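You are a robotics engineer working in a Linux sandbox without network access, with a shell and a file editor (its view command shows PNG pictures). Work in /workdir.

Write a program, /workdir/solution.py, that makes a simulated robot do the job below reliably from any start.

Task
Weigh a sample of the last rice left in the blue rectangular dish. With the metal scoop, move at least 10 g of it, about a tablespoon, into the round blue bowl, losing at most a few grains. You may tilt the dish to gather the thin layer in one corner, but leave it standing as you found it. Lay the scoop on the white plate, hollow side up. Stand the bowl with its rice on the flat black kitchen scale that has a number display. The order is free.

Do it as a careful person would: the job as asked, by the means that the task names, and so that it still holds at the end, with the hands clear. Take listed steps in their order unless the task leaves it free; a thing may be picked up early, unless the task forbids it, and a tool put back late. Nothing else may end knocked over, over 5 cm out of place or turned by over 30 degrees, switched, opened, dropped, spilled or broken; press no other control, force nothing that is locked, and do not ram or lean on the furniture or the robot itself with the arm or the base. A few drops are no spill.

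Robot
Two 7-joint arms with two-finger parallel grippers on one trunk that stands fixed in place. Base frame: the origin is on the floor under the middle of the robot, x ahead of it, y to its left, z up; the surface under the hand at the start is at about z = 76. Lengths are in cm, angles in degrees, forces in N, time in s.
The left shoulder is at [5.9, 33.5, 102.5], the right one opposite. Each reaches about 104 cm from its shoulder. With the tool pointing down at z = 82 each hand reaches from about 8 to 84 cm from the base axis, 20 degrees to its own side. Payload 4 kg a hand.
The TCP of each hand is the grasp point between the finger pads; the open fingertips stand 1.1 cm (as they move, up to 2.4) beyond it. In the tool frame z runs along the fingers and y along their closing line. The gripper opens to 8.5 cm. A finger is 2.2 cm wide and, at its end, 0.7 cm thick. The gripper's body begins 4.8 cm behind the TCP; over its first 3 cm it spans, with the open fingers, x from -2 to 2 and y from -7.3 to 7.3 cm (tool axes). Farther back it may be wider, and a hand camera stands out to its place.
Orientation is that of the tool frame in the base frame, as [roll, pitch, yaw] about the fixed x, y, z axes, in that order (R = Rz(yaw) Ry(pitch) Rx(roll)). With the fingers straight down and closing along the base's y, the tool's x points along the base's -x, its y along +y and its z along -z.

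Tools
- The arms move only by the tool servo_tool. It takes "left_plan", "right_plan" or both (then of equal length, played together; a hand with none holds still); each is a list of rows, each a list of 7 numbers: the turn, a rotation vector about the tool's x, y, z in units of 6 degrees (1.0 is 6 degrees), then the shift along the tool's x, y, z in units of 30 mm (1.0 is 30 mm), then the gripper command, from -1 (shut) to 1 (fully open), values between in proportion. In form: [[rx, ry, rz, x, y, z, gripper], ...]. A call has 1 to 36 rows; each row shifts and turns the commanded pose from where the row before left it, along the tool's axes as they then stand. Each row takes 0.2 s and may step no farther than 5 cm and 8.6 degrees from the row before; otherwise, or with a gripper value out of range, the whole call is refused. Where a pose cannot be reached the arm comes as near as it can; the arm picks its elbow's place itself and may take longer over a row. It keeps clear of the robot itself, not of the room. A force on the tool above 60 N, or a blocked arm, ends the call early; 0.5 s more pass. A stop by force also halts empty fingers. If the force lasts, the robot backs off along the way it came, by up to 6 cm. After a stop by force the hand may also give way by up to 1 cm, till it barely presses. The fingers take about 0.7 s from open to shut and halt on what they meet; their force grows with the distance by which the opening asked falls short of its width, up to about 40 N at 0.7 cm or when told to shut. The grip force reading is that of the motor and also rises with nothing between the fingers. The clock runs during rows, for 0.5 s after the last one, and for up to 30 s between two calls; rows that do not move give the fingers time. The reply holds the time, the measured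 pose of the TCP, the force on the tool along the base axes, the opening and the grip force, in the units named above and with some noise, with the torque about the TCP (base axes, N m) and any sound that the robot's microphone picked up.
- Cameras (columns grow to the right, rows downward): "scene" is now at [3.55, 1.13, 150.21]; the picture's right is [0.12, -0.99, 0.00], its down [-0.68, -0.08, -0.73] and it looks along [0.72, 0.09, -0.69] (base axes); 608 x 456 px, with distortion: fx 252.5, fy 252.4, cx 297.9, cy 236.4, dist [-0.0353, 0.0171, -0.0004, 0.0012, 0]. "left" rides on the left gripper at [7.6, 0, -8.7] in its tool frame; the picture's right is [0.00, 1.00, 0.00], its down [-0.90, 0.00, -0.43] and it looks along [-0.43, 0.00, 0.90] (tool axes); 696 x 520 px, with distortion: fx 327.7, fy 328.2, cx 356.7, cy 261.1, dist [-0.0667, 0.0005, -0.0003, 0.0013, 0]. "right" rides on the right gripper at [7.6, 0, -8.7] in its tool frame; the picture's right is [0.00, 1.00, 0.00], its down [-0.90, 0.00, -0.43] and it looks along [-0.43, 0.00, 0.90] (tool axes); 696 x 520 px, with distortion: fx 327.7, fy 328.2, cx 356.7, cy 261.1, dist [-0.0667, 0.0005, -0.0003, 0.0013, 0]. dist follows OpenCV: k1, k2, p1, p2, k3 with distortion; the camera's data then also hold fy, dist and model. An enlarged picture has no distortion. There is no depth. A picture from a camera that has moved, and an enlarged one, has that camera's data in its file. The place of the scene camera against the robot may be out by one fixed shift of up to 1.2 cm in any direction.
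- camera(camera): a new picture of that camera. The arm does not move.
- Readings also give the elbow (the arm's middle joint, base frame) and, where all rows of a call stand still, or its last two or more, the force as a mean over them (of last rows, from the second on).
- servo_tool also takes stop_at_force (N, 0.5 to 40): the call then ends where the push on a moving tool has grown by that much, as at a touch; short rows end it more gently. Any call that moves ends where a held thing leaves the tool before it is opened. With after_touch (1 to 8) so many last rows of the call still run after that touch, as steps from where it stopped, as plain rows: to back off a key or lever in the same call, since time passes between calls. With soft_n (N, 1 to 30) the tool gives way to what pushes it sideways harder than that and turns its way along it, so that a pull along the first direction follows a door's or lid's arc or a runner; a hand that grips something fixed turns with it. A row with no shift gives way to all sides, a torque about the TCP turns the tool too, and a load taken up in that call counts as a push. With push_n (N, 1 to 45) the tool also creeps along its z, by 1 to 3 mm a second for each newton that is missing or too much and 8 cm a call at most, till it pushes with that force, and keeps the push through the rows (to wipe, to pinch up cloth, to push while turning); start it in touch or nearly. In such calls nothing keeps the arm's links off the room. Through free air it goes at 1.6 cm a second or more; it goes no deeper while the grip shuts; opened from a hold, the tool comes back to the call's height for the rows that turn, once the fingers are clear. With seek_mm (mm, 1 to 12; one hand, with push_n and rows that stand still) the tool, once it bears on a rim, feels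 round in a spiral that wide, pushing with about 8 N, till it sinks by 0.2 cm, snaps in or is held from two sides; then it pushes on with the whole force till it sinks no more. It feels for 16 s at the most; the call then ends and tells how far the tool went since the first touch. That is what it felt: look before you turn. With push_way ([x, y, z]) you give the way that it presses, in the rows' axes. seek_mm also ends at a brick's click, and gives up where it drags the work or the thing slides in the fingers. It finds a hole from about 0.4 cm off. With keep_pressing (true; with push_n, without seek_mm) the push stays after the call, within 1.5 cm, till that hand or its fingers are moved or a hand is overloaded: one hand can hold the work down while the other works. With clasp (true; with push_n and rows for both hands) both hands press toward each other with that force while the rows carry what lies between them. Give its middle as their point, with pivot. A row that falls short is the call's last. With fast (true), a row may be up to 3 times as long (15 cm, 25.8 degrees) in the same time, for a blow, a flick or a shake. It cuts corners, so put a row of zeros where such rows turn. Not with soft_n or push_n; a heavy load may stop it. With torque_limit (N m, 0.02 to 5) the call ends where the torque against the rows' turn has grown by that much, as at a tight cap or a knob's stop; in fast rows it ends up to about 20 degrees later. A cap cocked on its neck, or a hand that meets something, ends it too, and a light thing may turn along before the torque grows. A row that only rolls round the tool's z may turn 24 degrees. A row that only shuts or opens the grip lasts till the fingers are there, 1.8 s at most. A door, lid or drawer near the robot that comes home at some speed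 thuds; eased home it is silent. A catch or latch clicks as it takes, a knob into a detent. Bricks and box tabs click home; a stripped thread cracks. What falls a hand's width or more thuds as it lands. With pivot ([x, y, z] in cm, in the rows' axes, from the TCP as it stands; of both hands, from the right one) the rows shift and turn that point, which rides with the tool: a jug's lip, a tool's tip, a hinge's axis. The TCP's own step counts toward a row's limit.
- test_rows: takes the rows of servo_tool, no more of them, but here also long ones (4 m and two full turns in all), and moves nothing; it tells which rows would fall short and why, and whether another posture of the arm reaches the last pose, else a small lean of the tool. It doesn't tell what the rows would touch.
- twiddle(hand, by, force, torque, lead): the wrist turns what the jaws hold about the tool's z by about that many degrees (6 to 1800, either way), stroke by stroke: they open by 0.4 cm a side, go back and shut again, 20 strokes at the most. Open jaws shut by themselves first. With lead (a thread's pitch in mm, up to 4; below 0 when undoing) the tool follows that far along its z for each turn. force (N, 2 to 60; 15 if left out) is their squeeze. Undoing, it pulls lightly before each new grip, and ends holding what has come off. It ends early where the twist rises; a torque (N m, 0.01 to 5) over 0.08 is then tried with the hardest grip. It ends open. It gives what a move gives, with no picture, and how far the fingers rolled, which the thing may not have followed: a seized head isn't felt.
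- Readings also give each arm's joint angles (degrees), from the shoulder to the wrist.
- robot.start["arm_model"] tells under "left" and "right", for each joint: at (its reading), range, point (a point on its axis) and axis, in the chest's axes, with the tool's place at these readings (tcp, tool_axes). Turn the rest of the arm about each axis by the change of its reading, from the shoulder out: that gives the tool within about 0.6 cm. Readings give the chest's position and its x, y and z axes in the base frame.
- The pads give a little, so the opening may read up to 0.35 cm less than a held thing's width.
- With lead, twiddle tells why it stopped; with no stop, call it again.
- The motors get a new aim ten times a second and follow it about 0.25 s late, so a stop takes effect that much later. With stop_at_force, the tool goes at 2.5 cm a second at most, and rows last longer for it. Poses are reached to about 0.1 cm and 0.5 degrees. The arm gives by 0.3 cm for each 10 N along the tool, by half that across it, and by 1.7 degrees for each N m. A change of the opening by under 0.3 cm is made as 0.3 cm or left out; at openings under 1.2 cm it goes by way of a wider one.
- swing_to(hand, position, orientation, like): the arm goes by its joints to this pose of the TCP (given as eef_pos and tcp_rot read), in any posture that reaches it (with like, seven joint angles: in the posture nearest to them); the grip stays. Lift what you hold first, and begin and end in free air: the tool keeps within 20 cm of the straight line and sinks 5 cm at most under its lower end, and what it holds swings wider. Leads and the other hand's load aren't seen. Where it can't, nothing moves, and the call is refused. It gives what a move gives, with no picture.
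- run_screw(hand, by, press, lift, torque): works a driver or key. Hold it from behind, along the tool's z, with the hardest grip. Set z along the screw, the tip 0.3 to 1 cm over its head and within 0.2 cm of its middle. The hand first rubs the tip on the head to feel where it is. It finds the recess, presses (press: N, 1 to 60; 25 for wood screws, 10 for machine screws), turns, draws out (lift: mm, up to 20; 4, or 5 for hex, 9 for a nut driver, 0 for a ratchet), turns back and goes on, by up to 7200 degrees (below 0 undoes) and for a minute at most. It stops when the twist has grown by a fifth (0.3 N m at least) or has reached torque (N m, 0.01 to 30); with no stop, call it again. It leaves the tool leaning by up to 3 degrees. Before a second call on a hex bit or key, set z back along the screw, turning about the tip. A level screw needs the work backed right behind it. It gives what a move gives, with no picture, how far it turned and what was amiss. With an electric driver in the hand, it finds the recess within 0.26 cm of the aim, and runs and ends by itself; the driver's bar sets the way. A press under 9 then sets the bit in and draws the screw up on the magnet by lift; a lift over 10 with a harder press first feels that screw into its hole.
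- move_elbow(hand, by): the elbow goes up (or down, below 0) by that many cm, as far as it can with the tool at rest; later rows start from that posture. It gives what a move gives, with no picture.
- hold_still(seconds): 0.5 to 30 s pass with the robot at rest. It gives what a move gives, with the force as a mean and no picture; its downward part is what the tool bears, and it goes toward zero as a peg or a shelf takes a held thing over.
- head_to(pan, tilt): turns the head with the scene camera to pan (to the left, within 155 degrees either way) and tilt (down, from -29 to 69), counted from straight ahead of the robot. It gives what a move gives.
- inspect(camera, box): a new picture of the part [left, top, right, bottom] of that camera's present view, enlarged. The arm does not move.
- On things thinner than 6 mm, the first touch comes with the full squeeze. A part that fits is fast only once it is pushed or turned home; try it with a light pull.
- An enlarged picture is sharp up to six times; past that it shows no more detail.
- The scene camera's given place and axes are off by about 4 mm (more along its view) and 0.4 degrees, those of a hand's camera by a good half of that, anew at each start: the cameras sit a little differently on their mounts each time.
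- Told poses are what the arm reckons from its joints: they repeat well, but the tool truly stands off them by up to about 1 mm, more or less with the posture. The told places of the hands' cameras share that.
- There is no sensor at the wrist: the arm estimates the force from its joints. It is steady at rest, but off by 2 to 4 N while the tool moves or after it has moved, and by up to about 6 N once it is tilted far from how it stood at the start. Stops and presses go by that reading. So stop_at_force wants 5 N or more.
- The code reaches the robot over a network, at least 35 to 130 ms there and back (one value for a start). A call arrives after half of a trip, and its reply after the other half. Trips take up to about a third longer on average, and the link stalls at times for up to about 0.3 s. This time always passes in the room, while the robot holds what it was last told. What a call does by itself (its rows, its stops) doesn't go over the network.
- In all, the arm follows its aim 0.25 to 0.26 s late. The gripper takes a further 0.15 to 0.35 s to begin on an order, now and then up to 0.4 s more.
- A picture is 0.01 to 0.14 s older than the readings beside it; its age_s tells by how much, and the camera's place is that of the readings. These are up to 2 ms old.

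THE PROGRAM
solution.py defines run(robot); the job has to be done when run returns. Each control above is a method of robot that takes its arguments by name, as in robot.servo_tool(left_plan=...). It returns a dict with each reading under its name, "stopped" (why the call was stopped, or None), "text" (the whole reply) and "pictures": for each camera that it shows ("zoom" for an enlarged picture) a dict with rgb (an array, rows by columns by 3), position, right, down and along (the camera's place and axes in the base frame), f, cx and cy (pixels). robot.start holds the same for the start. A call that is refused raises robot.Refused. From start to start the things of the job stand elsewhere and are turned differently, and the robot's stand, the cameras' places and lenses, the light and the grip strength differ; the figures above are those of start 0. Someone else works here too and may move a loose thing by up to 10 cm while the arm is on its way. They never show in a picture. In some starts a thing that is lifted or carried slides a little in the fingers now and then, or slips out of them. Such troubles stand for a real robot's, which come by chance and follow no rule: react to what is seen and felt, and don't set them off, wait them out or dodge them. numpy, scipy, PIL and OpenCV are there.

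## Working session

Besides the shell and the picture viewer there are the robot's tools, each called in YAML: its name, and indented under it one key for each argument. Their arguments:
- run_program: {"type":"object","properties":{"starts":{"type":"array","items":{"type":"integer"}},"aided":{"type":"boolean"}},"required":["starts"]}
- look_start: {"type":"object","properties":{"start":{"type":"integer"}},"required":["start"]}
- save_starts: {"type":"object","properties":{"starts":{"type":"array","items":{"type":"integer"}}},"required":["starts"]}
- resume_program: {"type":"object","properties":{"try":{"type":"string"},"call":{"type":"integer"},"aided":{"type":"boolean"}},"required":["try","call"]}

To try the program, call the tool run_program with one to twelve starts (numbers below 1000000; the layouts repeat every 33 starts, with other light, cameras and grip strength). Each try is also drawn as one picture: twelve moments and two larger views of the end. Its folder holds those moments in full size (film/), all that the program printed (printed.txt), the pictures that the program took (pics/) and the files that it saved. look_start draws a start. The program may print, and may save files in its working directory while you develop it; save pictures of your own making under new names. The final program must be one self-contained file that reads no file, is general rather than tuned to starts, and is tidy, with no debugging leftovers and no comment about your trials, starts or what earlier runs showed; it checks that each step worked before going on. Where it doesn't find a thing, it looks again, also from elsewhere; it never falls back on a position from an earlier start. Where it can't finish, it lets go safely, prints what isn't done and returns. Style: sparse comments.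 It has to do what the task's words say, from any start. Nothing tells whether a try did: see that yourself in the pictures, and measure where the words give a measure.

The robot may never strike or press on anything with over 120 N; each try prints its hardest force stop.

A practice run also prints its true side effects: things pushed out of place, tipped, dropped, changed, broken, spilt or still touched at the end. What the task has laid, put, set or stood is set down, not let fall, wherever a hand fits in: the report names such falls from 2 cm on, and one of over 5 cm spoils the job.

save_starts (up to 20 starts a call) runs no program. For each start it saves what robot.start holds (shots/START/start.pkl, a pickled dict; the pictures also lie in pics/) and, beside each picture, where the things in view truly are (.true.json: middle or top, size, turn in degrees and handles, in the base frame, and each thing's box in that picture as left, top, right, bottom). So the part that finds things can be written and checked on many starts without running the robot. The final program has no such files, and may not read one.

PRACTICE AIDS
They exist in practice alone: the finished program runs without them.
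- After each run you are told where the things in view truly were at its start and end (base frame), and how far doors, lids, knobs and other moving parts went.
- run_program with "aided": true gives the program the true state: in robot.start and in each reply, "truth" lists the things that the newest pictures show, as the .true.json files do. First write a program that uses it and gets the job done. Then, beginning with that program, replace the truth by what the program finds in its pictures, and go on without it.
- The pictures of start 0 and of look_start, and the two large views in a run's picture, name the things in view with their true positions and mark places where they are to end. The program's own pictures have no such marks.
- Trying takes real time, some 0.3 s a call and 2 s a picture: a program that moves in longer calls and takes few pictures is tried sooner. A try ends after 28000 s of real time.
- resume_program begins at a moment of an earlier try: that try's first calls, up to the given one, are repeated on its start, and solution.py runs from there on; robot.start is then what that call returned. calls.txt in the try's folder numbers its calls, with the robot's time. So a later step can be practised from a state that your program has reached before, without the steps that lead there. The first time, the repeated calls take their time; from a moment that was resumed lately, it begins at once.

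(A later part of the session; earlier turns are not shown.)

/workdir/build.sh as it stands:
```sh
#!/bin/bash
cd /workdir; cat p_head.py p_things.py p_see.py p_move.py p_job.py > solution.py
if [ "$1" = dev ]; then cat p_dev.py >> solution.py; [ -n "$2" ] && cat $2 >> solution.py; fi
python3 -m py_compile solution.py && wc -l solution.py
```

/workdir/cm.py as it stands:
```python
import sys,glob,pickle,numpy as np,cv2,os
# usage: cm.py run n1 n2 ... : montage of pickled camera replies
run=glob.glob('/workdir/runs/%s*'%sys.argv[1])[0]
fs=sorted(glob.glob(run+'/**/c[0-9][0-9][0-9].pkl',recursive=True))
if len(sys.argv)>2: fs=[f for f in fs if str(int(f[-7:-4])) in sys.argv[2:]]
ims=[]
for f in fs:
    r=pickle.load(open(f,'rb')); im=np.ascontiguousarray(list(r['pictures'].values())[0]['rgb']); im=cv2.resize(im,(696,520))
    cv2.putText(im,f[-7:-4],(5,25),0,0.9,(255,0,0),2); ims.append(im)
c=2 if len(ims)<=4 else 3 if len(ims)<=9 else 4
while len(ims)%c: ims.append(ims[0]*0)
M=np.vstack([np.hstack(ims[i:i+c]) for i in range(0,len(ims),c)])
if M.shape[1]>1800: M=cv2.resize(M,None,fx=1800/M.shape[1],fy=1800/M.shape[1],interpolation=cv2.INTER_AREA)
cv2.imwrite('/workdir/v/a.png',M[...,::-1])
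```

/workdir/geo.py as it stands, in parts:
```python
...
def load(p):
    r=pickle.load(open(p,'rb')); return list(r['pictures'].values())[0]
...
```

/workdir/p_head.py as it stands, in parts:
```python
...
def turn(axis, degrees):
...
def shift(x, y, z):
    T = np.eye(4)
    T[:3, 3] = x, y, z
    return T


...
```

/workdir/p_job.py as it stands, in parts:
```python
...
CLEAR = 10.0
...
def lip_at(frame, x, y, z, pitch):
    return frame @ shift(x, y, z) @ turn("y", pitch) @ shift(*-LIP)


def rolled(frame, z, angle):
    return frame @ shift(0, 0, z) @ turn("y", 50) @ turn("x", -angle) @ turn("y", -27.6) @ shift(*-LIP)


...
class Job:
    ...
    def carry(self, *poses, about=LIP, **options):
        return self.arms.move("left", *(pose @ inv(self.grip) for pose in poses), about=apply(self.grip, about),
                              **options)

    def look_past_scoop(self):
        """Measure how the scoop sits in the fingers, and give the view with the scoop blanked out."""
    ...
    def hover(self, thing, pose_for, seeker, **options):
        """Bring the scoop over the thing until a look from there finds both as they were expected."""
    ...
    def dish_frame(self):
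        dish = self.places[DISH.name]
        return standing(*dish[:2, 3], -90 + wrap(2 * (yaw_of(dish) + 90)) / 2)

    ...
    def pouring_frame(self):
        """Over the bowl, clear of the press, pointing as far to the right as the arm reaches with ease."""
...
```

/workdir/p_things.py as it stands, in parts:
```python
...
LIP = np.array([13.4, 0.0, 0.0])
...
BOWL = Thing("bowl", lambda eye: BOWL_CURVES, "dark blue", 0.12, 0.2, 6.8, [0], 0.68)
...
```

run_program:
  starts: [7]
  aided: true

```text
start 7: the program ran to its end; ended at 100 s after 54 calls; force stops 0; side effects: none; picture: runs/012_start7/film.png
truly, at the start (base frame, cm): flour scoop middle [60.0, 22.0, 78.1], turned -180.0 degrees; oven dish middle [59.0, 2.0, 79.0], turned 90.0 degrees; cereal bowl middle [53.1, -20.6, 79.4], turned 180.0 degrees; side plate middle [58.9, 53.0, 77.0], turned 168.0 degrees; kitchen scale pan top [66.6, -46.0, 77.8], turned -90.0 degrees; sandwich press switch middle [70.7, -23.0, 78.8], turned to -7.0 degrees (shut -7.0, open 7.0); sandwich press plate middle [82.1, -12.0, 85.3], turned to -0.0 degrees (shut 0.0, open 100.0); kitchen scale middle [64.8, -46.0, 76.9], turned -90.0 degrees; slow cooker heat dial middle [76.1, 36.0, 81.2], turned to 210.0 degrees (shut 210.0, open 0.0); kitchen scale tare button middle [56.2, -51.5, 77.9], slid to -0.0 (shut 0.0, open 0.2); sandwich press middle [84.4, -12.0, 79.4], turned -90.0 degrees; slow cooker lid middle [89.1, 36.0, 96.5], turned -90.0 degrees
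truly, at the end (base frame, cm): flour scoop middle [56.6, 54.5, 78.9], turned 158.0 degrees; oven dish middle [59.0, 2.0, 79.0], turned 90.0 degrees; cereal bowl middle [67.1, -45.8, 81.2], turned 176.0 degrees; side plate middle [58.9, 53.0, 77.0], turned 167.0 degrees; kitchen scale pan top [66.6, -46.0, 77.8], turned -90.0 degrees; induction plate heat dial middle [66.6, 76.1, 79.7], turned to 210.0 degrees (shut 210.0, open 0.0); kitchen scale tare button middle [56.2, -51.5, 77.9], slid to -0.0 (shut 0.0, open 0.2); kitchen scale middle [64.8, -46.0, 76.9], turned -90.0 degrees; slow cooker heat dial middle [76.1, 36.0, 81.2], turned to 210.0 degrees (shut 210.0, open 0.0); rice tub middle [84.8, -46.0, 82.0], turned -90.0 degrees; slow cooker lid middle [89.1, 36.0, 96.5], turned -90.0 degrees; sandwich press switch middle [70.7, -23.0, 78.8], turned to -7.0 degrees (shut -7.0, open 7.0)
truly, parts that move: sandwich press switch turns from -7 (shut) to 7 (open) degrees: -7 at the start, -7 to -7 on the way, -7 at the end; sandwich press plate turns from 0 (shut) to 100 (open) degrees: -0 at the start, -0 to -0 on the way, -0 at the end; slow cooker heat dial turns from 210 (shut) to 0 (open) degrees: 210 at the start, 210 to 210 on the way, 210 at the end; kitchen scale tare button slides from 0 (shut) to 2 (open) mm: -0 at the start, -0 to -0 on the way, -0 at the end; induction plate heat dial turns from 210 (shut) to 0 (open) degrees: 210 at the start, 210 to 210 on the way, 210 at the end
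6 [-82, 53, -35, 111, -67, 39, 140] 
#36 look_past_scoop {'camera': 'left'}
    held 0.82 [ 0.05  0.03 -0.05] [ 0.6 -0.3 -0.4] lip [67.28 49.48 84.67] ('err', array([-0.16, -0.25, -0.25]), array([-0.34, -0.45, -0.14]), [57.2, 54.1, 87.1])
    grain 3.3
    find plate 0.69 seen 0.36 [58.93 52.98] 0 ('err', array([ 0.03, -0.02]), 168.0, 0)
    spot plate True [58.8  53.07]
#37 t=74.7  left rows=4 [51.69, 56.66, 81.16] F [-0.6, 0.8, -0.4] op 2.05 27.2 [-83, 63, -34, 110, -69, 34, 149] 
#38 t=75.8  left rows=3 [51.68, 56.51, 79.99] F [-1.8, 1.4, 1.9] op 2.0 28.1 [-82, 65, -34, 109, -69, 34, 150] 
#39 t=78.0 put_scoop_down/set_fingers left rows=1 [51.7, 56.61, 79.91] F [-0.9, 0.6, 1.4] op 4.92 0.1 [-82, 65, -34, 109, -69, 34, 150] 
#40 t=79.7  left rows=5 [51.69, 56.59, 92.03] F [1.1, 0.7, -1.5] op 4.92 0.0 [-83, 47, -35, 111, -65, 42, 133] 
#41 put_scoop_down {'camera': 'left'}
    held 0.84 [ 0.1   0.27 -0.28] [-3.1 -0.5 -2.6] lip [66.78 49.57 76.81] ('err', array([ 0.06, -0.15, -0.28]), array([ 0.04, -0.06, -0.06]), [56.6, 54.5, 78.9])
#42 t=81.1  left rows=2 [51.68, 56.56, 98.02] F [0.8, 0.7, -1.3] op 4.92 0.1 [-83, 39, -35, 109, -62, 47, 122] 
#43 t=83.4  right rows=8 [43.77, -27.21, 87.34] F [1.6, -1.5, 0.4] op 4.92 0.1 [-8, 18, -23, 129, 33, 20, 46] 
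#44 take_bowl {'camera': 'right'}
    find bowl 0.89 seen 0.77 [ 52.7  -27.43] 0 ('err', array([ 0.2 , -0.03]), 176.0, 0)
    spot bowl True [ 52.69 -27.44]
#45 t=85.7  right rows=4 [45.76, -27.41, 81.75] F [1.5, 0.2, 0.4] op 4.92 0.1 [4, 26, -7, 130, 45, 9, 34] 
#46 t=88.0 take_bowl/set_fingers right rows=1 [45.81, -27.38, 81.82] F [-0.1, -0.8, 2.8] op 1.15 28.3 [5, 26, -5, 130, 46, 8, 34] 
#47 t=90.4  right rows=5 [45.8, -27.47, 85.73] F [1.1, -1.6, -3.5] op 1.15 28.2 [9, 19, -2, 133, 47, 6, 32] 
#48 t=93.3  right rows=12 [59.94, -45.58, 85.88] F [-1.3, -1.2, -3.8] op 1.15 28.5 [-42, 38, -37, 105, 44, 23, 66] 
#49 weigh {'camera': 'right'}
    find scale 0.83 seen 0.55 [ 65.1 -46.2] -0 ('err', array([ 0.3, -0.2]), -90.0, 0)
    spot scale True [ 65.09 -46.16]
#50 t=95.5  right rows=6 [59.98, -45.72, 83.66] F [0.9, -0.9, -1.8] op 1.15 29.1 [-40, 43, -39, 100, 42, 32, 69] 
#51 t=97.6 weigh/set_fingers right rows=1 [59.86, -45.68, 83.48] F [1.4, -1.1, 2.1] op 4.92 0.2 [-40, 43, -38, 100, 42, 32, 69] 
#52 t=99.6  right rows=7 [55.14, -49.27, 111.14] F [1.9, 0.1, -0.7] op 4.92 0.1 [-63, 28, -62, 75, 17, 73, 98] 
#53 weigh {'camera': 'right'}
END
#54 <module>/run {'camera': 'scene', 'box': [330, 130, 608, 338]}
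```

```bash
cd /workdir && cat runs/012_start7/printed.txt | cut -c1-220; python3 cm.py 012
```

```text
#1 t=1.4 survey left rows=4 [60.78, 32.23, 111.59] F [-0.9, 1.0, 0.1] op 8.53 0.0 [-10, 34, -26, 48, 14, 97, 171] 
#1 t=1.4 survey right rows=4 [59.92, -23.72, 111.62] F [0.3, -0.6, 1.2] op 8.53 0.0 [-11, 37, -49, 50, 27, 97, 154] 
#2 survey {'camera': 'left'}
#3 survey {'camera': 'right'}
    find dish 0.93 seen 1.00 [59.26  1.82] 90 ('err', array([ 0.26, -0.18]), 90.0, 0)
    spot dish True [59.26  1.82]
    find scale 1.00 seen 1.00 [ 64.87 -45.6 ] 0 ('err', array([0.07, 0.4 ]), -90.0, 0)
    spot scale True [ 64.87 -45.6 ]
    find bowl 0.99 seen 1.00 [ 53.22 -20.35] 0 ('err', array([0.12, 0.25]), 180.0, 0)
    spot bowl True [ 53.22 -20.35]
    find scoop 0.84 seen 1.00 [60.24 20.71] -1 ('err', array([ 0.24, -1.29]), -180.0, 0)
    spot scoop True [57.99 20.28]
    find plate 0.85 seen 1.00 [59.09 52.79] 0 ('err', array([ 0.19, -0.21]), 168.0, 0)
    spot plate True [59.09 52.79]
    find sandwich press handle 0.83 seen 1.00 [ 66.34 -11.57] -0 
    spot sandwich press handle True [ 66.34 -11.57]
#4 t=8.2 close_on_scoop left rows=25 [55.09, 20.78, 82.99] F [-1.0, 0.2, 0.4] op 4.92 0.0 [45, 44, 26, 139, -9, -47, -23] 
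#4 t=8.2 close_on_scoop right rows=25 [44.02, -51.91, 104.01] F [0.6, 0.3, 0.7] op 8.53 0.0 [-54, 20, -39, 87, 13, 76, 143] 
#5 close_on_scoop {'camera': 'left'}
    find scoop 0.85 seen 0.81 [59.74 21.75] 0 ('err', array([-0.26, -0.25]), -180.0, 0)
    spot scoop True [57.49 21.29]
#6 t=10.0  left rows=4 [54.43, 21.68, 78.62] F [-0.5, -0.9, 0.2] op 4.92 0.0 [42, 54, 23, 140, -10, -58, -27] 
#7 t=11.4 close_on_scoop/set_fingers left rows=1 [54.44, 21.71, 78.61] F [-0.7, -1.1, 0.4] op 2.12 27.5 [42, 54, 23, 140, -10, -58, -27] 
#8 look_past_scoop {'camera': 'left'}
    held 0.89 [ 0.31 -0.07 -0.01] [3.3 1.1 1.1] lip [71.12 21.54 75.68] ('err', array([ 0.01, -0.19, -0.15]), array([ 0.02, -0.18,  0.  ]), [60.0, 21.9, 78.1])
    grain 2.3
#9 t=13.5  left rows=5 [58.43, 21.59, 89.69] F [-1.3, -0.6, -1.7] op 2.12 27.1 [45, 32, 31, 134, -6, -32, -18] 
#10 t=16.9  left rows=13 [58.79, 17.06, 97.67] F [0.3, 1.1, 0.0] op 2.08 27.9 [-15, 37, -41, 79, 9, 62, 74] 
#11 look_past_scoop {'camera': 'left'}
    held 0.80 [-0.13 -0.01 -0.02] [-0.5 -0.5  0. ] lip [58.78  5.05 85.78] ('err', array([-0.12,  0.1 , -0.03]), array([-0.11,  0.12,  0.05]), [58.9, 12.8, 94.0])
    grain 0.3
    find dish 0.61 seen 0.32 [59.08  2.05] 90 ('err', array([0.08, 0.05]), 90.0, 0)
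    spot dish True [59.07  2.  ]
#12 t=18.5  left rows=3 [58.56, 15.51, 91.96] F [-1.1, 1.9, -0.3] op 2.08 27.7 [-6, 39, -35, 82, 17, 57, 67] 
#13 t=25.3  left rows=31 [58.64, 9.96, 91.57] F [0.7, 2.8, -1.0] op 2.08 27.7 [-28, 54, -58, 90, 5, 39, 82] 
#14 look_past_scoop {'camera': 'left'}
    held 0.81 [-0.09 -0.14 -0.  ] [ 0.1 -1.   1.1] lip [58.8  -5.88 86.02] ('err', array([-0.2 ,  0.13, -0.08]), array([-0.3 ,  0.25, -0.03]), [58.8, 4.6, 90.1])
    grain 9.4
    find bowl 0.74 seen 0.41 [ 53.22 -20.36] 0 ('err', array([0.12, 0.24]), 180.0, 0)
    spot bowl True [ 53.22 -20.36]
#15 t=28.2  left rows=9 [52.11, -6.43, 92.84] F [0.8, 1.8, -0.3] op 2.08 27.3 [0, 42, -45, 94, 4, 28, 58] 
#16 look_past_scoop {'camera': 'left'}
    held 0.81 [ 0.18  0.06 -0.14] [-0.3  0.1 -0.3] lip [ 53.16 -21.74  85.46] ('err', array([-0.2 , -0.04, -0.23]), array([-0.24,  0.05, -0.19]), [52.6, -11.6, 90.8])
    grain 9.3
    find bowl 0.74 seen 0.48 [ 53.16 -20.53] 0 ('err', array([0.06, 0.07]), 180.0, 0)
    spot bowl True [ 53.15 -20.53]
#17 t=34.1  left rows=24 [52.09, -15.47, 96.1] F [0.3, 2.2, -0.6] op 2.08 27.2 [17, 42, -16, 85, -55, 41, -68] 
#18 t=35.1  left rows=2 [51.91, -15.55, 101.67] F [-0.3, 2.1, -1.5] op 2.08 27.9 [19, 37, -13, 82, -51, 47, -76] 
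#19 look_past_scoop {'camera': 'left'}
    held 0.76 [0.01 0.06 0.12] [ 1.6  0.8 -0.7] lip [ 53.17 -22.14  86.12] ('err', array([ 0.24, -0.25,  0.12]), array([ 0.2 , -0.07,  0.12]), [52.1, -17.2, 96.3])
    grain 0.9
#20 t=40.6  left rows=22 [56.22, 17.12, 97.71] F [-0.2, 0.2, 0.2] op 2.08 27.3 [-13, 32, -36, 84, 4, 59, 76] 
#21 look_past_scoop {'camera': 'left'}
    held 0.82 [ 0.05 -0.   -0.47] [ 1.5 -3.1  0.2] lip [56.43  4.89 85.83] ('err', array([-0.12,  0.17, -0.32]), array([-0.17,  0.37, -0.46]), [56.4, 12.9, 94.0])
    grain 3.7
    find dish 0.58 seen 0.29 [59.1   2.11] 90 ('err', array([0.1 , 0.11]), 90.0, 0)
    spot dish True [59.1   2.09]
#22 t=42.3  left rows=3 [56.34, 15.41, 92.46] F [-0.2, 1.7, -0.2] op 2.08 28.2 [-1, 37, -29, 83, 13, 59, 66] 
#23 t=48.8  left rows=30 [56.41, 9.88, 92.07] F [0.5, 1.9, -0.7] op 2.08 27.2 [-25, 48, -52, 91, -1, 41, 83] 
#24 look_past_scoop {'camera': 'left'}
    held 0.86 [-0.15 -0.13  0.73] [ 0.3  3.8 -0.1] lip [56.21 -5.65 85.6 ] ('err', array([-0.26,  0.03,  0.09]), array([-0.33,  0.12,  0.23]), [56.5, 4.6, 90.3])
    grain 8.3
    find bowl 0.71 seen 0.38 [ 53.19 -20.35] 0 ('err', array([0.09, 0.25]), 180.0, 0)
    spot bowl True [ 53.21 -20.43]
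#25 t=51.8  left rows=9 [52.08, -6.36, 92.62] F [-0.5, 2.4, 1.0] op 2.05 27.7 [-1, 42, -44, 94, -2, 28, 63] 
#26 look_past_scoop {'camera': 'left'}
    held 0.78 [-0.54 -0.03 -1.15] [-9.   4.6  3. ] lip [ 53.37 -20.19  83.56] ('err', array([-0.27,  0.27,  0.03]), array([-0.46,  0.53, -0.53]), [52.7, -10.8, 89.4])
    grain 12.3
    find bowl 0.80 seen 0.54 [ 52.53 -26.94] 0 ('err', array([0.13, 0.16]), 178.0, 0)
    spot bowl True [ 52.53 -26.94]
#27 t=53.7  left rows=4 [51.34, -13.49, 93.43] F [-0.6, 1.2, -1.6] op 2.05 28.2 [6, 44, -43, 93, 0, 19, 64] 
#28 look_past_scoop {'camera': 'left'}
    held 0.77 [ 0.45  0.04 -0.11] [12.7  3.8  0.1] lip [ 53.21 -27.9   84.34] ('err', array([-0.07, -0.03, -0.57]), array([-0.31,  0.07, -0.74]), [51.9, -18.2, 90.7])
    grain 7.4
    find bowl 0.66 seen 0.40 [ 52.56 -27.32] 0 ('err', array([0.06, 0.08]), 176.0, 0)
    spot bowl True [ 52.56 -27.31]
#29 t=60.1  left rows=27 [51.16, -21.56, 96.06] F [-1.4, 1.6, -1.0] op 2.05 27.8 [40, 40, 2, 79, -50, 39, -91] 
#30 t=61.1  left rows=2 [51.18, -21.41, 101.43] F [0.4, 1.4, -1.2] op 2.05 27.5 [42, 36, 6, 74, -45, 46, -99] 
#31 look_past_scoop {'camera': 'left'}
    held 0.75 [-0.28 -0.04  0.41] [-0.4  1.3  0. ] lip [ 52.66 -28.64  86.36] ('err', array([ 0.34, -0.33,  0.3 ]), array([ 0.54, -0.27,  0.28]), [51.5, -23.5, 96.3])
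    grain 0.7
#32 t=66.5  left rows=22 [59.35, 20.69, 98.86] F [0.5, 2.3, -0.4] op 2.05 27.3 [-19, 39, -28, 73, -16, 70, 96] 
#33 t=69.0  right rows=6 [56.3, -31.97, 110.07] F [1.0, 0.8, 0.0] op 8.53 0.0 [-19, 36, -39, 51, 13, 102, 118] 
#34 rice_in_bowl {'camera': 'right'}
    find bowl 1.00 seen 1.00 [ 52.74 -27.41] 0 ('err', array([ 0.24, -0.01]), 176.0, 0)
    spot bowl True [ 52.69 -27.33]
    find scale 0.97 seen 0.99 [ 65.   -45.96] -1 ('err', array([0.2 , 0.04]), -90.0, 0)
    spot scale True [ 64.99 -45.75]
    find sandwich press handle 0.71 seen 1.00 [ 66.48 -11.59] -1 
    spot sandwich press handle True [ 66.48 -11.59]
    grain 33.1
#35 t=72.8  left rows=10 [52.25, 56.26, 87.98] F [-0.2, 0.4, -2.2] op 2.05 27.6 [-82, 53, -35, 111, -67, 39, 140] 
#36 look_past_scoop {'camera': 'left'}
    held 0.82 [ 0.05  0.03 -0.05] [ 0.6 -0.3 -0.4] lip [67.28 49.48 84.67] ('err', array([-0.16, -0.25, -0.25]), array([-0.34, -0.45, -0.14]), [57.2, 54.1, 87.1])
    grain 3.3
    find plate 0.69 seen 0.36 [58.93 52.98] 0 ('err', array([ 0.03, -0.02]), 168.0, 0)
    spot plate True [58.8  53.07]
#37 t=74.7  left rows=4 [51.69, 56.66, 81.16] F [-0.6, 0.8, -0.4] op 2.05 27.2 [-83, 63, -34, 110, -69, 34, 149] 
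#38 t=75.8  left rows=3 [51.68, 56.51, 79.99] F [-1.8, 1.4, 1.9] op 2.0 28.1 [-82, 65, -34, 109, -69, 34, 150] 
#39 t=78.0 put_scoop_down/set_fingers left rows=1 [51.7, 56.61, 79.91] F [-0.9, 0.6, 1.4] op 4.92 0.1 [-82, 65, -34, 109, -69, 34, 150] 
#40 t=79.7  left rows=5 [51.69, 56.59, 92.03] F [1.1, 0.7, -1.5] op 4.92 0.0 [-83, 47, -35, 111, -65, 42, 133] 
#41 put_scoop_down {'camera': 'left'}
    held 0.84 [ 0.1   0.27 -0.28] [-3.1 -0.5 -2.6] lip [66.78 49.57 76.81] ('err', array([ 0.06, -0.15, -0.28]), array([ 0.04, -0.06, -0.06]), [56.6, 54.5, 78.9])
#42 t=81.1  left rows=2 [51.68, 56.56, 98.02] F [0.8, 0.7, -1.3] op 4.92 0.1 [-83, 39, -35, 109, -62, 47, 122] 
#43 t=83.4  right rows=8 [43.77, -27.21, 87.34] F [1.6, -1.5, 0.4] op 4.92 0.1 [-8, 18, -23, 129, 33, 20, 46] 
#44 take_bowl {'camera': 'right'}
    find bowl 0.89 seen 0.77 [ 52.7  -27.43] 0 ('err', array([ 0.2 , -0.03]), 176.0, 0)
    spot bowl True [ 52.69 -27.44]
#45 t=85.7  right rows=4 [45.76, -27.41, 81.75] F [1.5, 0.2, 0.4] op 4.92 0.1 [4, 26, -7, 130, 45, 9, 34] 
#46 t=88.0 take_bowl/set_fingers right rows=1 [45.81, -27.38, 81.82] F [-0.1, -0.8, 2.8] op 1.15 28.3 [5, 26, -5, 130, 46, 8, 34] 
#47 t=90.4  right rows=5 [45.8, -27.47, 85.73] F [1.1, -1.6, -3.5] op 1.15 28.2 [9, 19, -2, 133, 47, 6, 32] 
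#48 t=93.3  right rows=12 [59.94, -45.58, 85.88] F [-1.3, -1.2, -3.8] op 1.15 28.5 [-42, 38, -37, 105, 44, 23, 66] 
#49 weigh {'camera': 'right'}
    find scale 0.83 seen 0.55 [ 65.1 -46.2] -0 ('err', array([ 0.3, -0.2]), -90.0, 0)
    spot scale True [ 65.09 -46.16]
#50 t=95.5  right rows=6 [59.98, -45.72, 83.66] F [0.9, -0.9, -1.8] op 1.15 29.1 [-40, 43, -39, 100, 42, 32, 69] 
#51 t=97.6 weigh/set_fingers right rows=1 [59.86, -45.68, 83.48] F [1.4, -1.1, 2.1] op 4.92 0.2 [-40, 43, -38, 100, 42, 32, 69] 
#52 t=99.6  right rows=7 [55.14, -49.27, 111.14] F [1.9, 0.1, -0.7] op 4.92 0.1 [-63, 28, -62, 75, 17, 73, 98] 
#53 weigh {'camera': 'right'}
END
#54 <module>/run {'camera': 'scene', 'box': [330, 130, 608, 338]}
```

View /workdir/runs/012_start7/film.png

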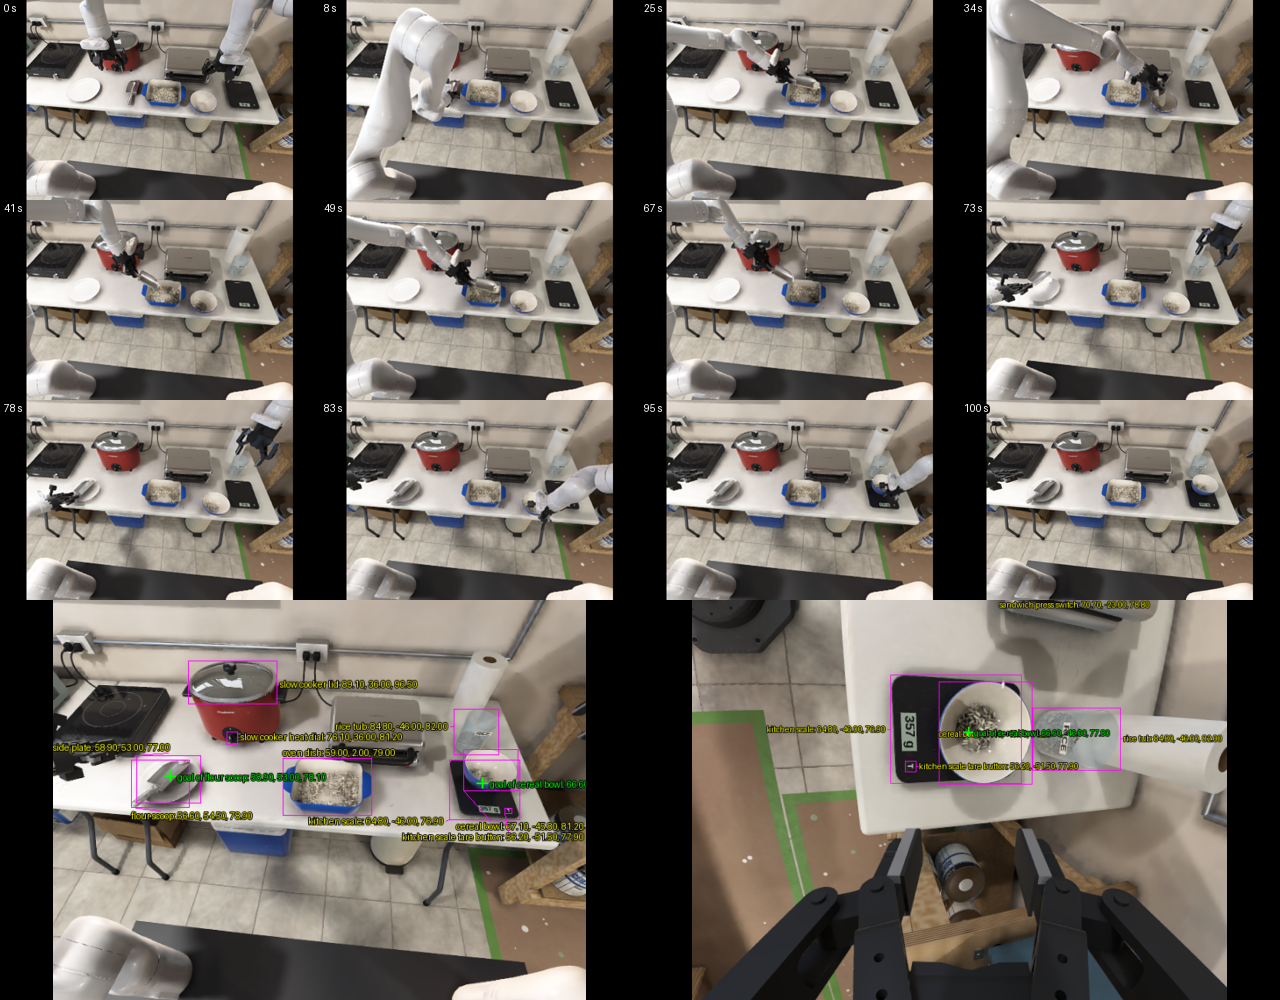

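View /workdir/v/a.png

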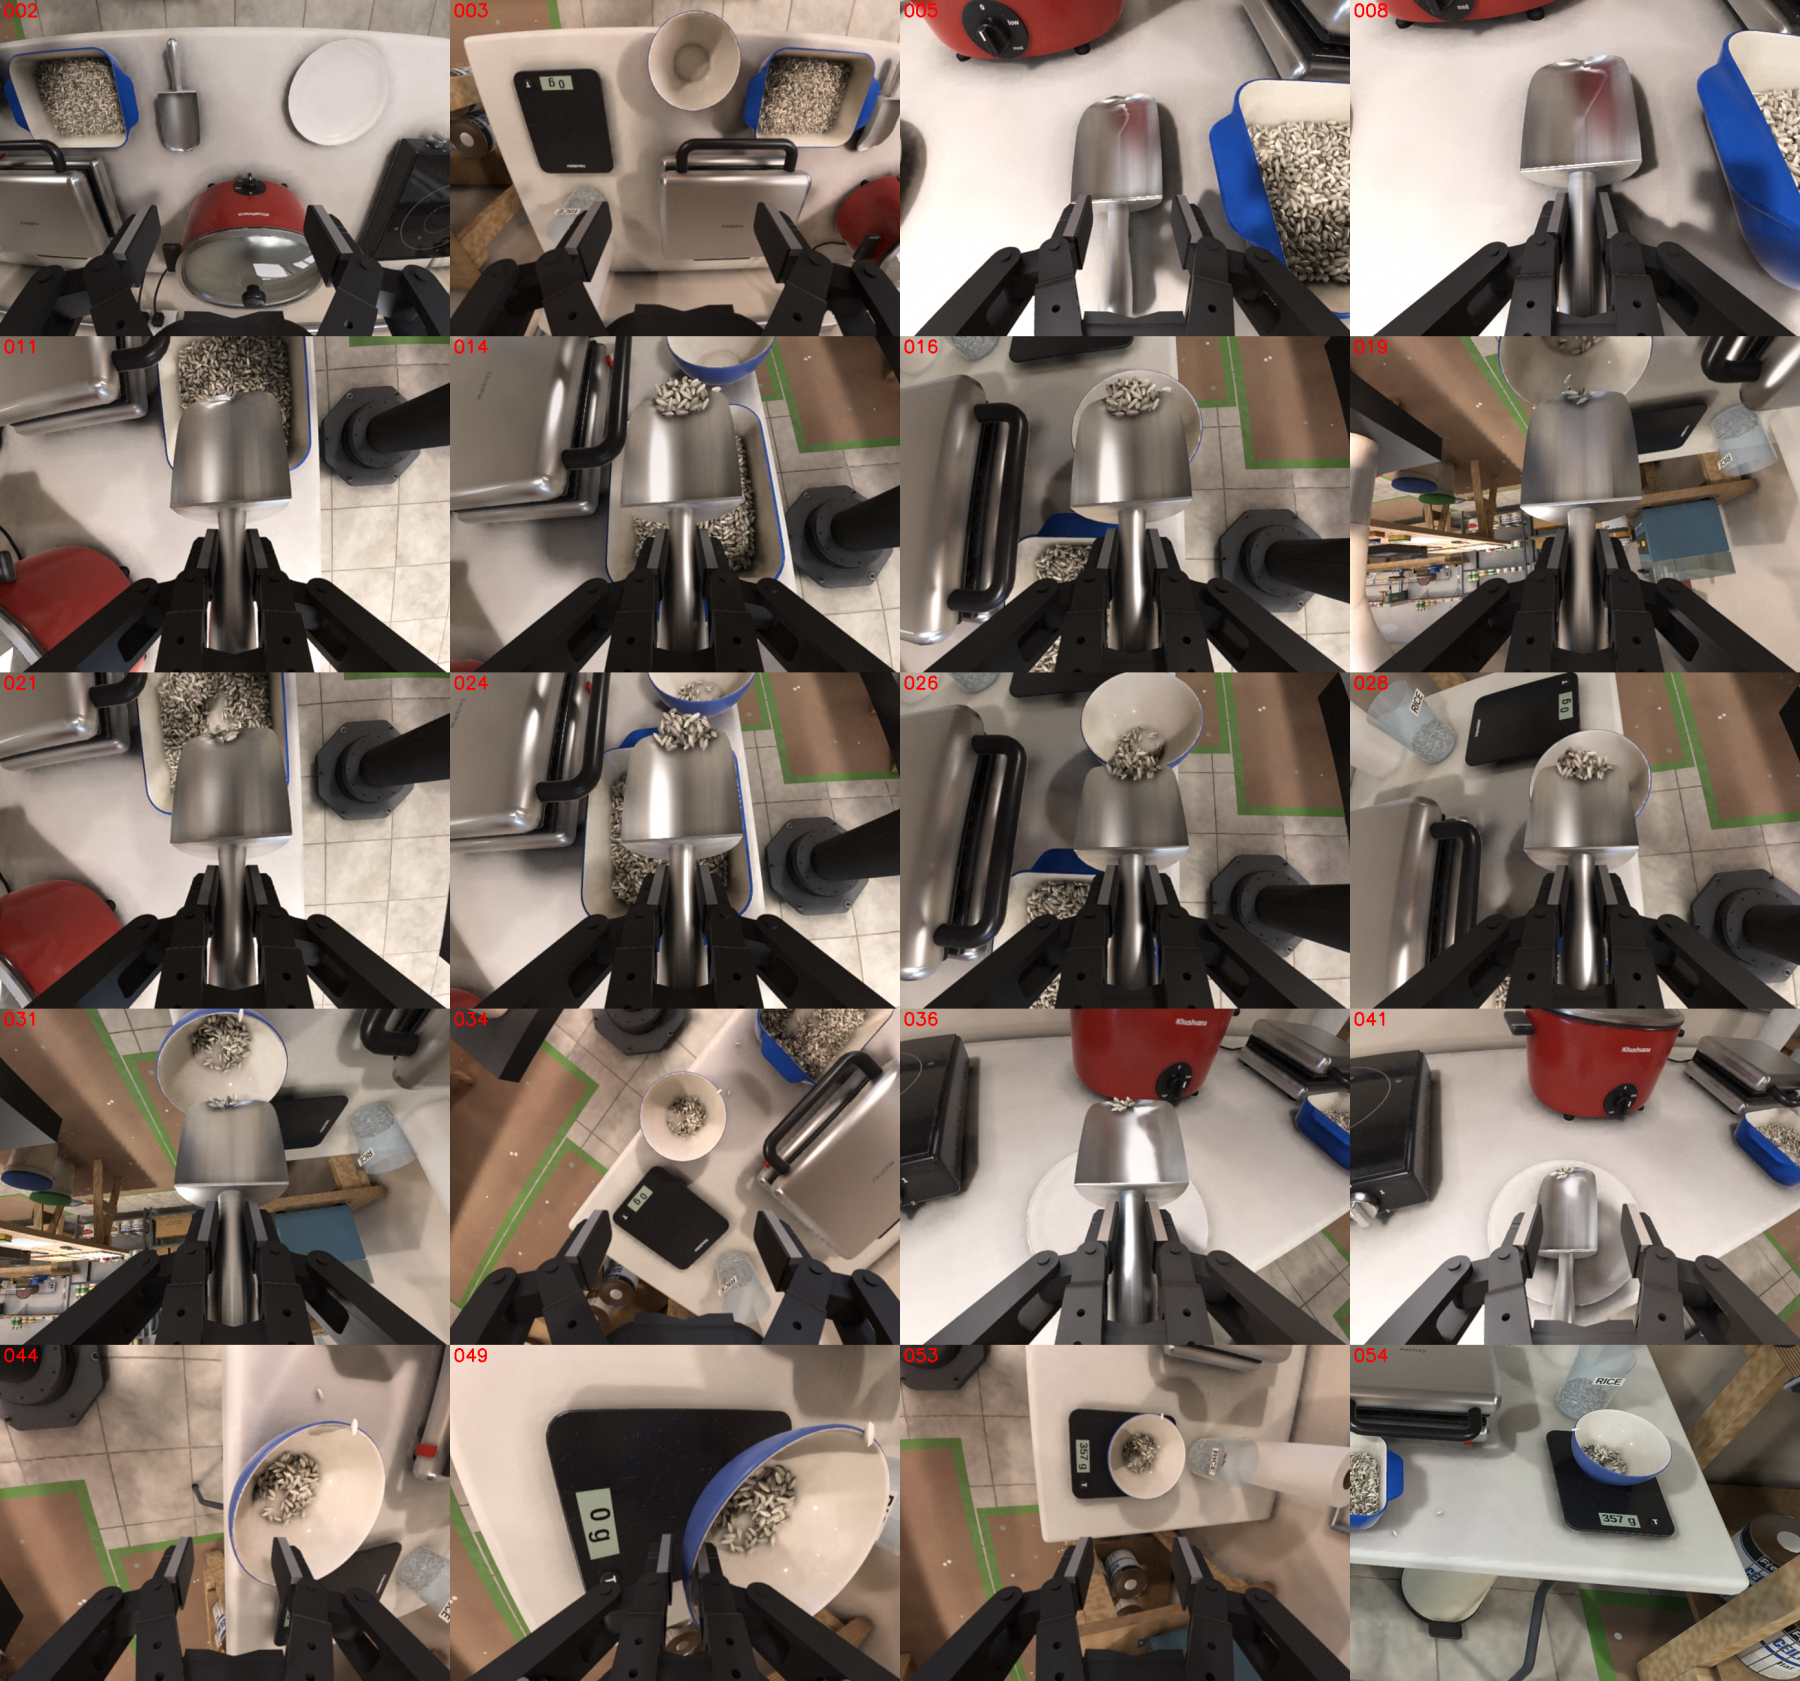

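```bash
cd /workdir && cat > cz.py <<'E'
import sys,glob,pickle,numpy as np,cv2
# usage: cz.py run x0 y0 x1 y1 n1 n2 ... : crops
run=glob.glob('/workdir/runs/%s*'%sys.argv[1])[0]; x0,y0,x1,y1=map(int,sys.argv[2:6]); ims=[]
for n in sys.argv[6:]:
    r=pickle.load(open(run+'/c%03d.pkl'%int(n),'rb')); im=np.ascontiguousarray(list(r['pictures'].values())[0]['rgb'][y0:y1,x0:x1]); k=560/(x1-x0)
    im=cv2.resize(im,None,fx=k,fy=k,interpolation=cv2.INTER_CUBIC); cv2.putText(im,n,(5,25),0,0.9,(255,0,0),2); ims.append(im)
c=min(3,len(ims))
while len(ims)%c: ims.append(ims[0]*0)
cv2.imwrite('/workdir/v/a.png',np.vstack([np.hstack(ims[i:i+c]) for i in range(0,len(ims),c)])[...,::-1])
E
python3 cz.py 012 240 0 490 200 14 16 19 21 24 26 28 31 36
```

```text
(no output)
```

View /workdir/v/a.png

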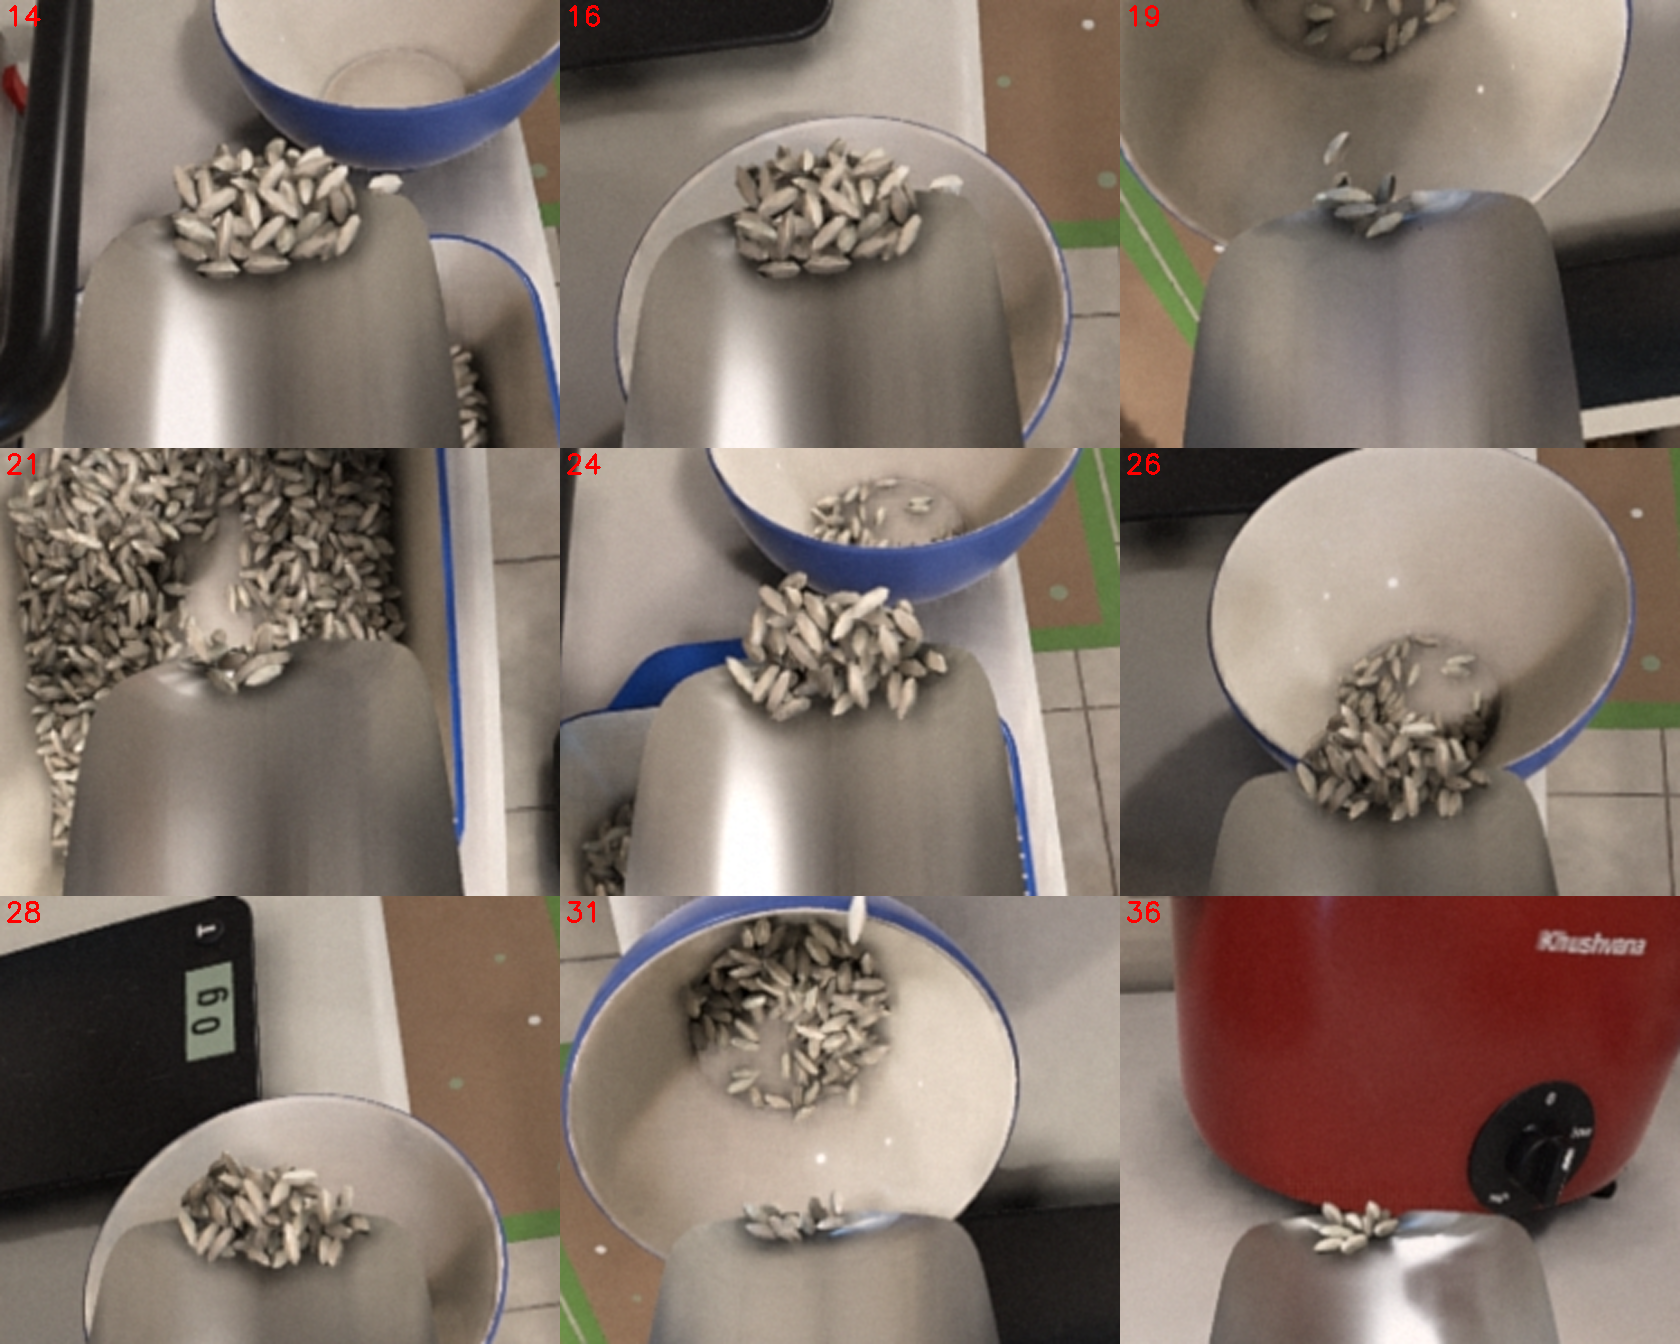

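```bash
cd /workdir && cat > e1.py <<'E'

_REPLAY = ('012', 17)
class _Stop(BaseException): pass
def _pour(self):
    self.hover(BOWL, lambda: lip_at(self.pouring_frame(), 0, 0, CLEAR, 15), "right", cm=2, degrees=4)
    frame = self.pouring_frame()
    self.carry(*(rolled(frame, 6.5 - angle / 90, angle) for angle in range(0, 176, 25)), cm=3)
    self.look_past_scoop()
    self.robot.hold_still(seconds=1.0)
    self.look_past_scoop()
    for more in (10, 20, 30):
        self.carry(frame @ shift(0, 0, 5 + more / 15) @ turn("y", 50 - more) @ turn("x", -175) @ turn("y", -27.6) @ shift(*-LIP))
        self.look_past_scoop()
    self.carry(rolled(frame, 13, 175))
    self.carry(lip_at(self.dish_frame(), -3, 0, CLEAR, 35))
    self.look_past_scoop()
    1/0
Job.pour = _pour
E
./build.sh dev e1.py
```

```text
982 solution.py
```

resume_program:
  try: "012_start7"
  call: 17
  aided: true

```text
start 7: the program ran to its end; ended at 51 s after 13 calls; force stops 0; side effects: scoop is still touched; picture: runs/013_start7/film.png
truly, at the start (base frame, cm): flour scoop middle [60.0, 22.0, 78.1], turned -180.0 degrees; oven dish middle [59.0, 2.0, 79.0], turned 90.0 degrees; cereal bowl middle [53.1, -20.6, 79.4], turned 180.0 degrees; side plate middle [58.9, 53.0, 77.0], turned 168.0 degrees; kitchen scale pan top [66.6, -46.0, 77.8], turned -90.0 degrees; sandwich press switch middle [70.7, -23.0, 78.8], turned to -7.0 degrees (shut -7.0, open 7.0); sandwich press plate middle [82.1, -12.0, 85.3], turned to -0.0 degrees (shut 0.0, open 100.0); kitchen scale middle [64.8, -46.0, 76.9], turned -90.0 degrees; slow cooker heat dial middle [76.1, 36.0, 81.2], turned to 210.0 degrees (shut 210.0, open 0.0); kitchen scale tare button middle [56.2, -51.5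, 77.9], slid to -0.0 (shut 0.0, open 0.2); sandwich press middle [84.4, -12.0, 79.4], turned -90.0 degrees; slow cooker lid middle [89.1, 36.0, 96.5], turned -90.0 degrees
truly, at the end (base frame, cm): flour scoop middle [59.1, 13.0, 93.9], turned 90.0 degrees; oven dish middle [59.0, 2.0, 79.0], turned 90.0 degrees; cereal bowl middle [53.1, -20.6, 79.4], turned 180.0 degrees; side plate middle [58.9, 53.0, 77.0], turned 168.0 degrees; kitchen scale pan top [66.6, -46.0, 77.8], turned -90.0 degrees; kitchen scale tare button middle [56.2, -51.5, 77.9], slid to -0.0 (shut 0.0, open 0.2); slow cooker heat dial middle [76.1, 36.0, 81.2], turned to 210.0 degrees (shut 210.0, open 0.0); kitchen scale middle [64.8, -46.0, 76.9], turned -90.0 degrees; slow cooker lid middle [89.1, 36.0, 96.5], turned -90.0 degrees; slow cooker middle [89.1, 36.0, 85.0], turned -90.0 degrees; sandwich press plate middle [82.1, -12.0, 85.3], turned to -0.0 degrees (shut 0.0, open 100.0); sandwich press middle [84.4, -12.0, 79.4], turned -90.0 degrees
truly, parts that move: sandwich press switch turns from -7 (shut) to 7 (open) degrees: -7 at the start, -7 to -7 on the way, -7 at the end; sandwich press plate turns from 0 (shut) to 100 (open) degrees: -0 at the start, -0 to -0 on the way, -0 at the end; slow cooker heat dial turns from 210 (shut) to 0 (open) degrees: 210 at the start, 210 to 210 on the way, 210 at the end; kitchen scale tare button slides from 0 (shut) to 2 (open) mm: -0 at the start, -0 to -0 on the way, -0 at the end
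  0.2 -0.9] lip [ 53.18 -22.17  80.61] ('err', array([ 0.24, -0.28,  0.1 ]), array([ 0.21, -0.2 ,  0.11]), [52.1, -17.2, 90.8])
    grain 1.1
#19 hold_still clock: 39.4
left_eef_pos: [51.99, -15.43, 96.18]
left_tcp_rot: [169.3, 50.5, 74.9]
left_ft_force: [0.0, 2.3, -0.5]
left_mean force: [0.01, 2.37, -0.5]
left_torque: [0.12, 0.03, -0.13]
left_opening: 2.
#20 look_past_scoop {'camera': 'left'}
    held 0.78 [ 0.    0.01 -0.  ] [ 0.1 -0.  -0.1] lip [ 53.19 -22.16  80.61] ('err', array([ 0.23, -0.28,  0.1 ]), array([ 0.19, -0.2 ,  0.1 ]), [52.1, -17.2, 90.8])
    grain 1.1
#21 t=40.8  left rows=2 [51.81, -12.86, 96.15] F [-1.3, 1.7, -0.2] op 2.08 27.8 [5, 45, -26, 93, -68, 39, -48] 
#22 look_past_scoop {'camera': 'left'}
    held 0.77 [-0.06  0.03  0.13] [ 0.4  0.7 -0.2] lip [ 53.18 -22.04  81.96] ('err', array([ 0.19, -0.13,  0.17]), array([0.17, 0.01, 0.13]), [52.0, -15.5, 91.1])
    grain 0.2
#23 t=42.2  left rows=2 [51.73, -10.71, 94.97] F [-1.0, 2.9, -1.2] op 2.08 28.1 [-3, 52, -33, 99, -78, 41, -28] 
#24 look_past_scoop {'camera': 'left'}
    held 0.67 [-0.15  0.04  0.31] [ 0.1  1.7 -0.3] lip [ 53.23 -22.15  82.8 ] ('err', array([0.22, 0.06, 0.16]), array([ 0.13,  0.39, -0.  ]), [51.9, -14.1, 90.5])
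    grain 0.0
#25 t=43.5  left rows=1 [51.57, -8.97, 93.65] F [-0.8, 2.7, -1.2] op 2.08 27.3 [-12, 62, -43, 101, -78, 40, -16] 
#26 look_past_scoop {'camera': 'left'}
    held 0.78 [ 0.1  -0.06 -0.17] [-0.5 -1.   0.5] lip [ 53.14 -21.95  83.06] ('err', array([ 0.2 , -0.05,  0.18]), array([ 0.1 ,  0.18, -0.03]), [51.8, -12.9, 89.7])
    grain 0.0
#27 t=45.8  left rows=4 [52.19, -15.81, 104.73] F [0.0, 1.2, -1.1] op 2.08 27.9 [27, 35, 0, 77, -55, 55, -80] 
#28 t=50.8  left rows=22 [58.92, 17.32, 97.52] F [-0.2, 0.1, 0.3] op 2.08 27.0 [-5, 33, -21, 79, -5, 61, 85] 
#29 look_past_scoop {'camera': 'left'}
    held 0.81 [-0.   -0.02 -0.43] [ 0.5 -2.4  0.3] lip [59.    5.1  85.77] ('err', array([-0.14,  0.19, -0.18]), array([-0.14,  0.24, -0.15]), [59.1, 13.0, 93.9])
    grain 0.1
Traceback (most recent call last):
  File "solution.py", line 958, in run
    try: (globals().get('_experiment') or _run)(p)
         ~~~~~~~~~~~~~~~~~~~~~~~~~~~~~~~~~~~~~~^^^
  File "solution.py", line 902, in run
    step()
    ~~~~^^
  File "solution.py", line 790, in move_rice
    if self.pour() < load:
       ~~~~~~~~~^^
  File "solution.py", line 981, in _pour
    1/0
    ~^~
ZeroDivisionError: division by zero

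END
#30 <module>/run {'camera': 'scene', 'box': [330, 130, 608, 338]}
```

```bash
cd /workdir; python3 cz.py 013 200 0 520 240 18 20 22 24 26 29
```

```text
(no output)
```

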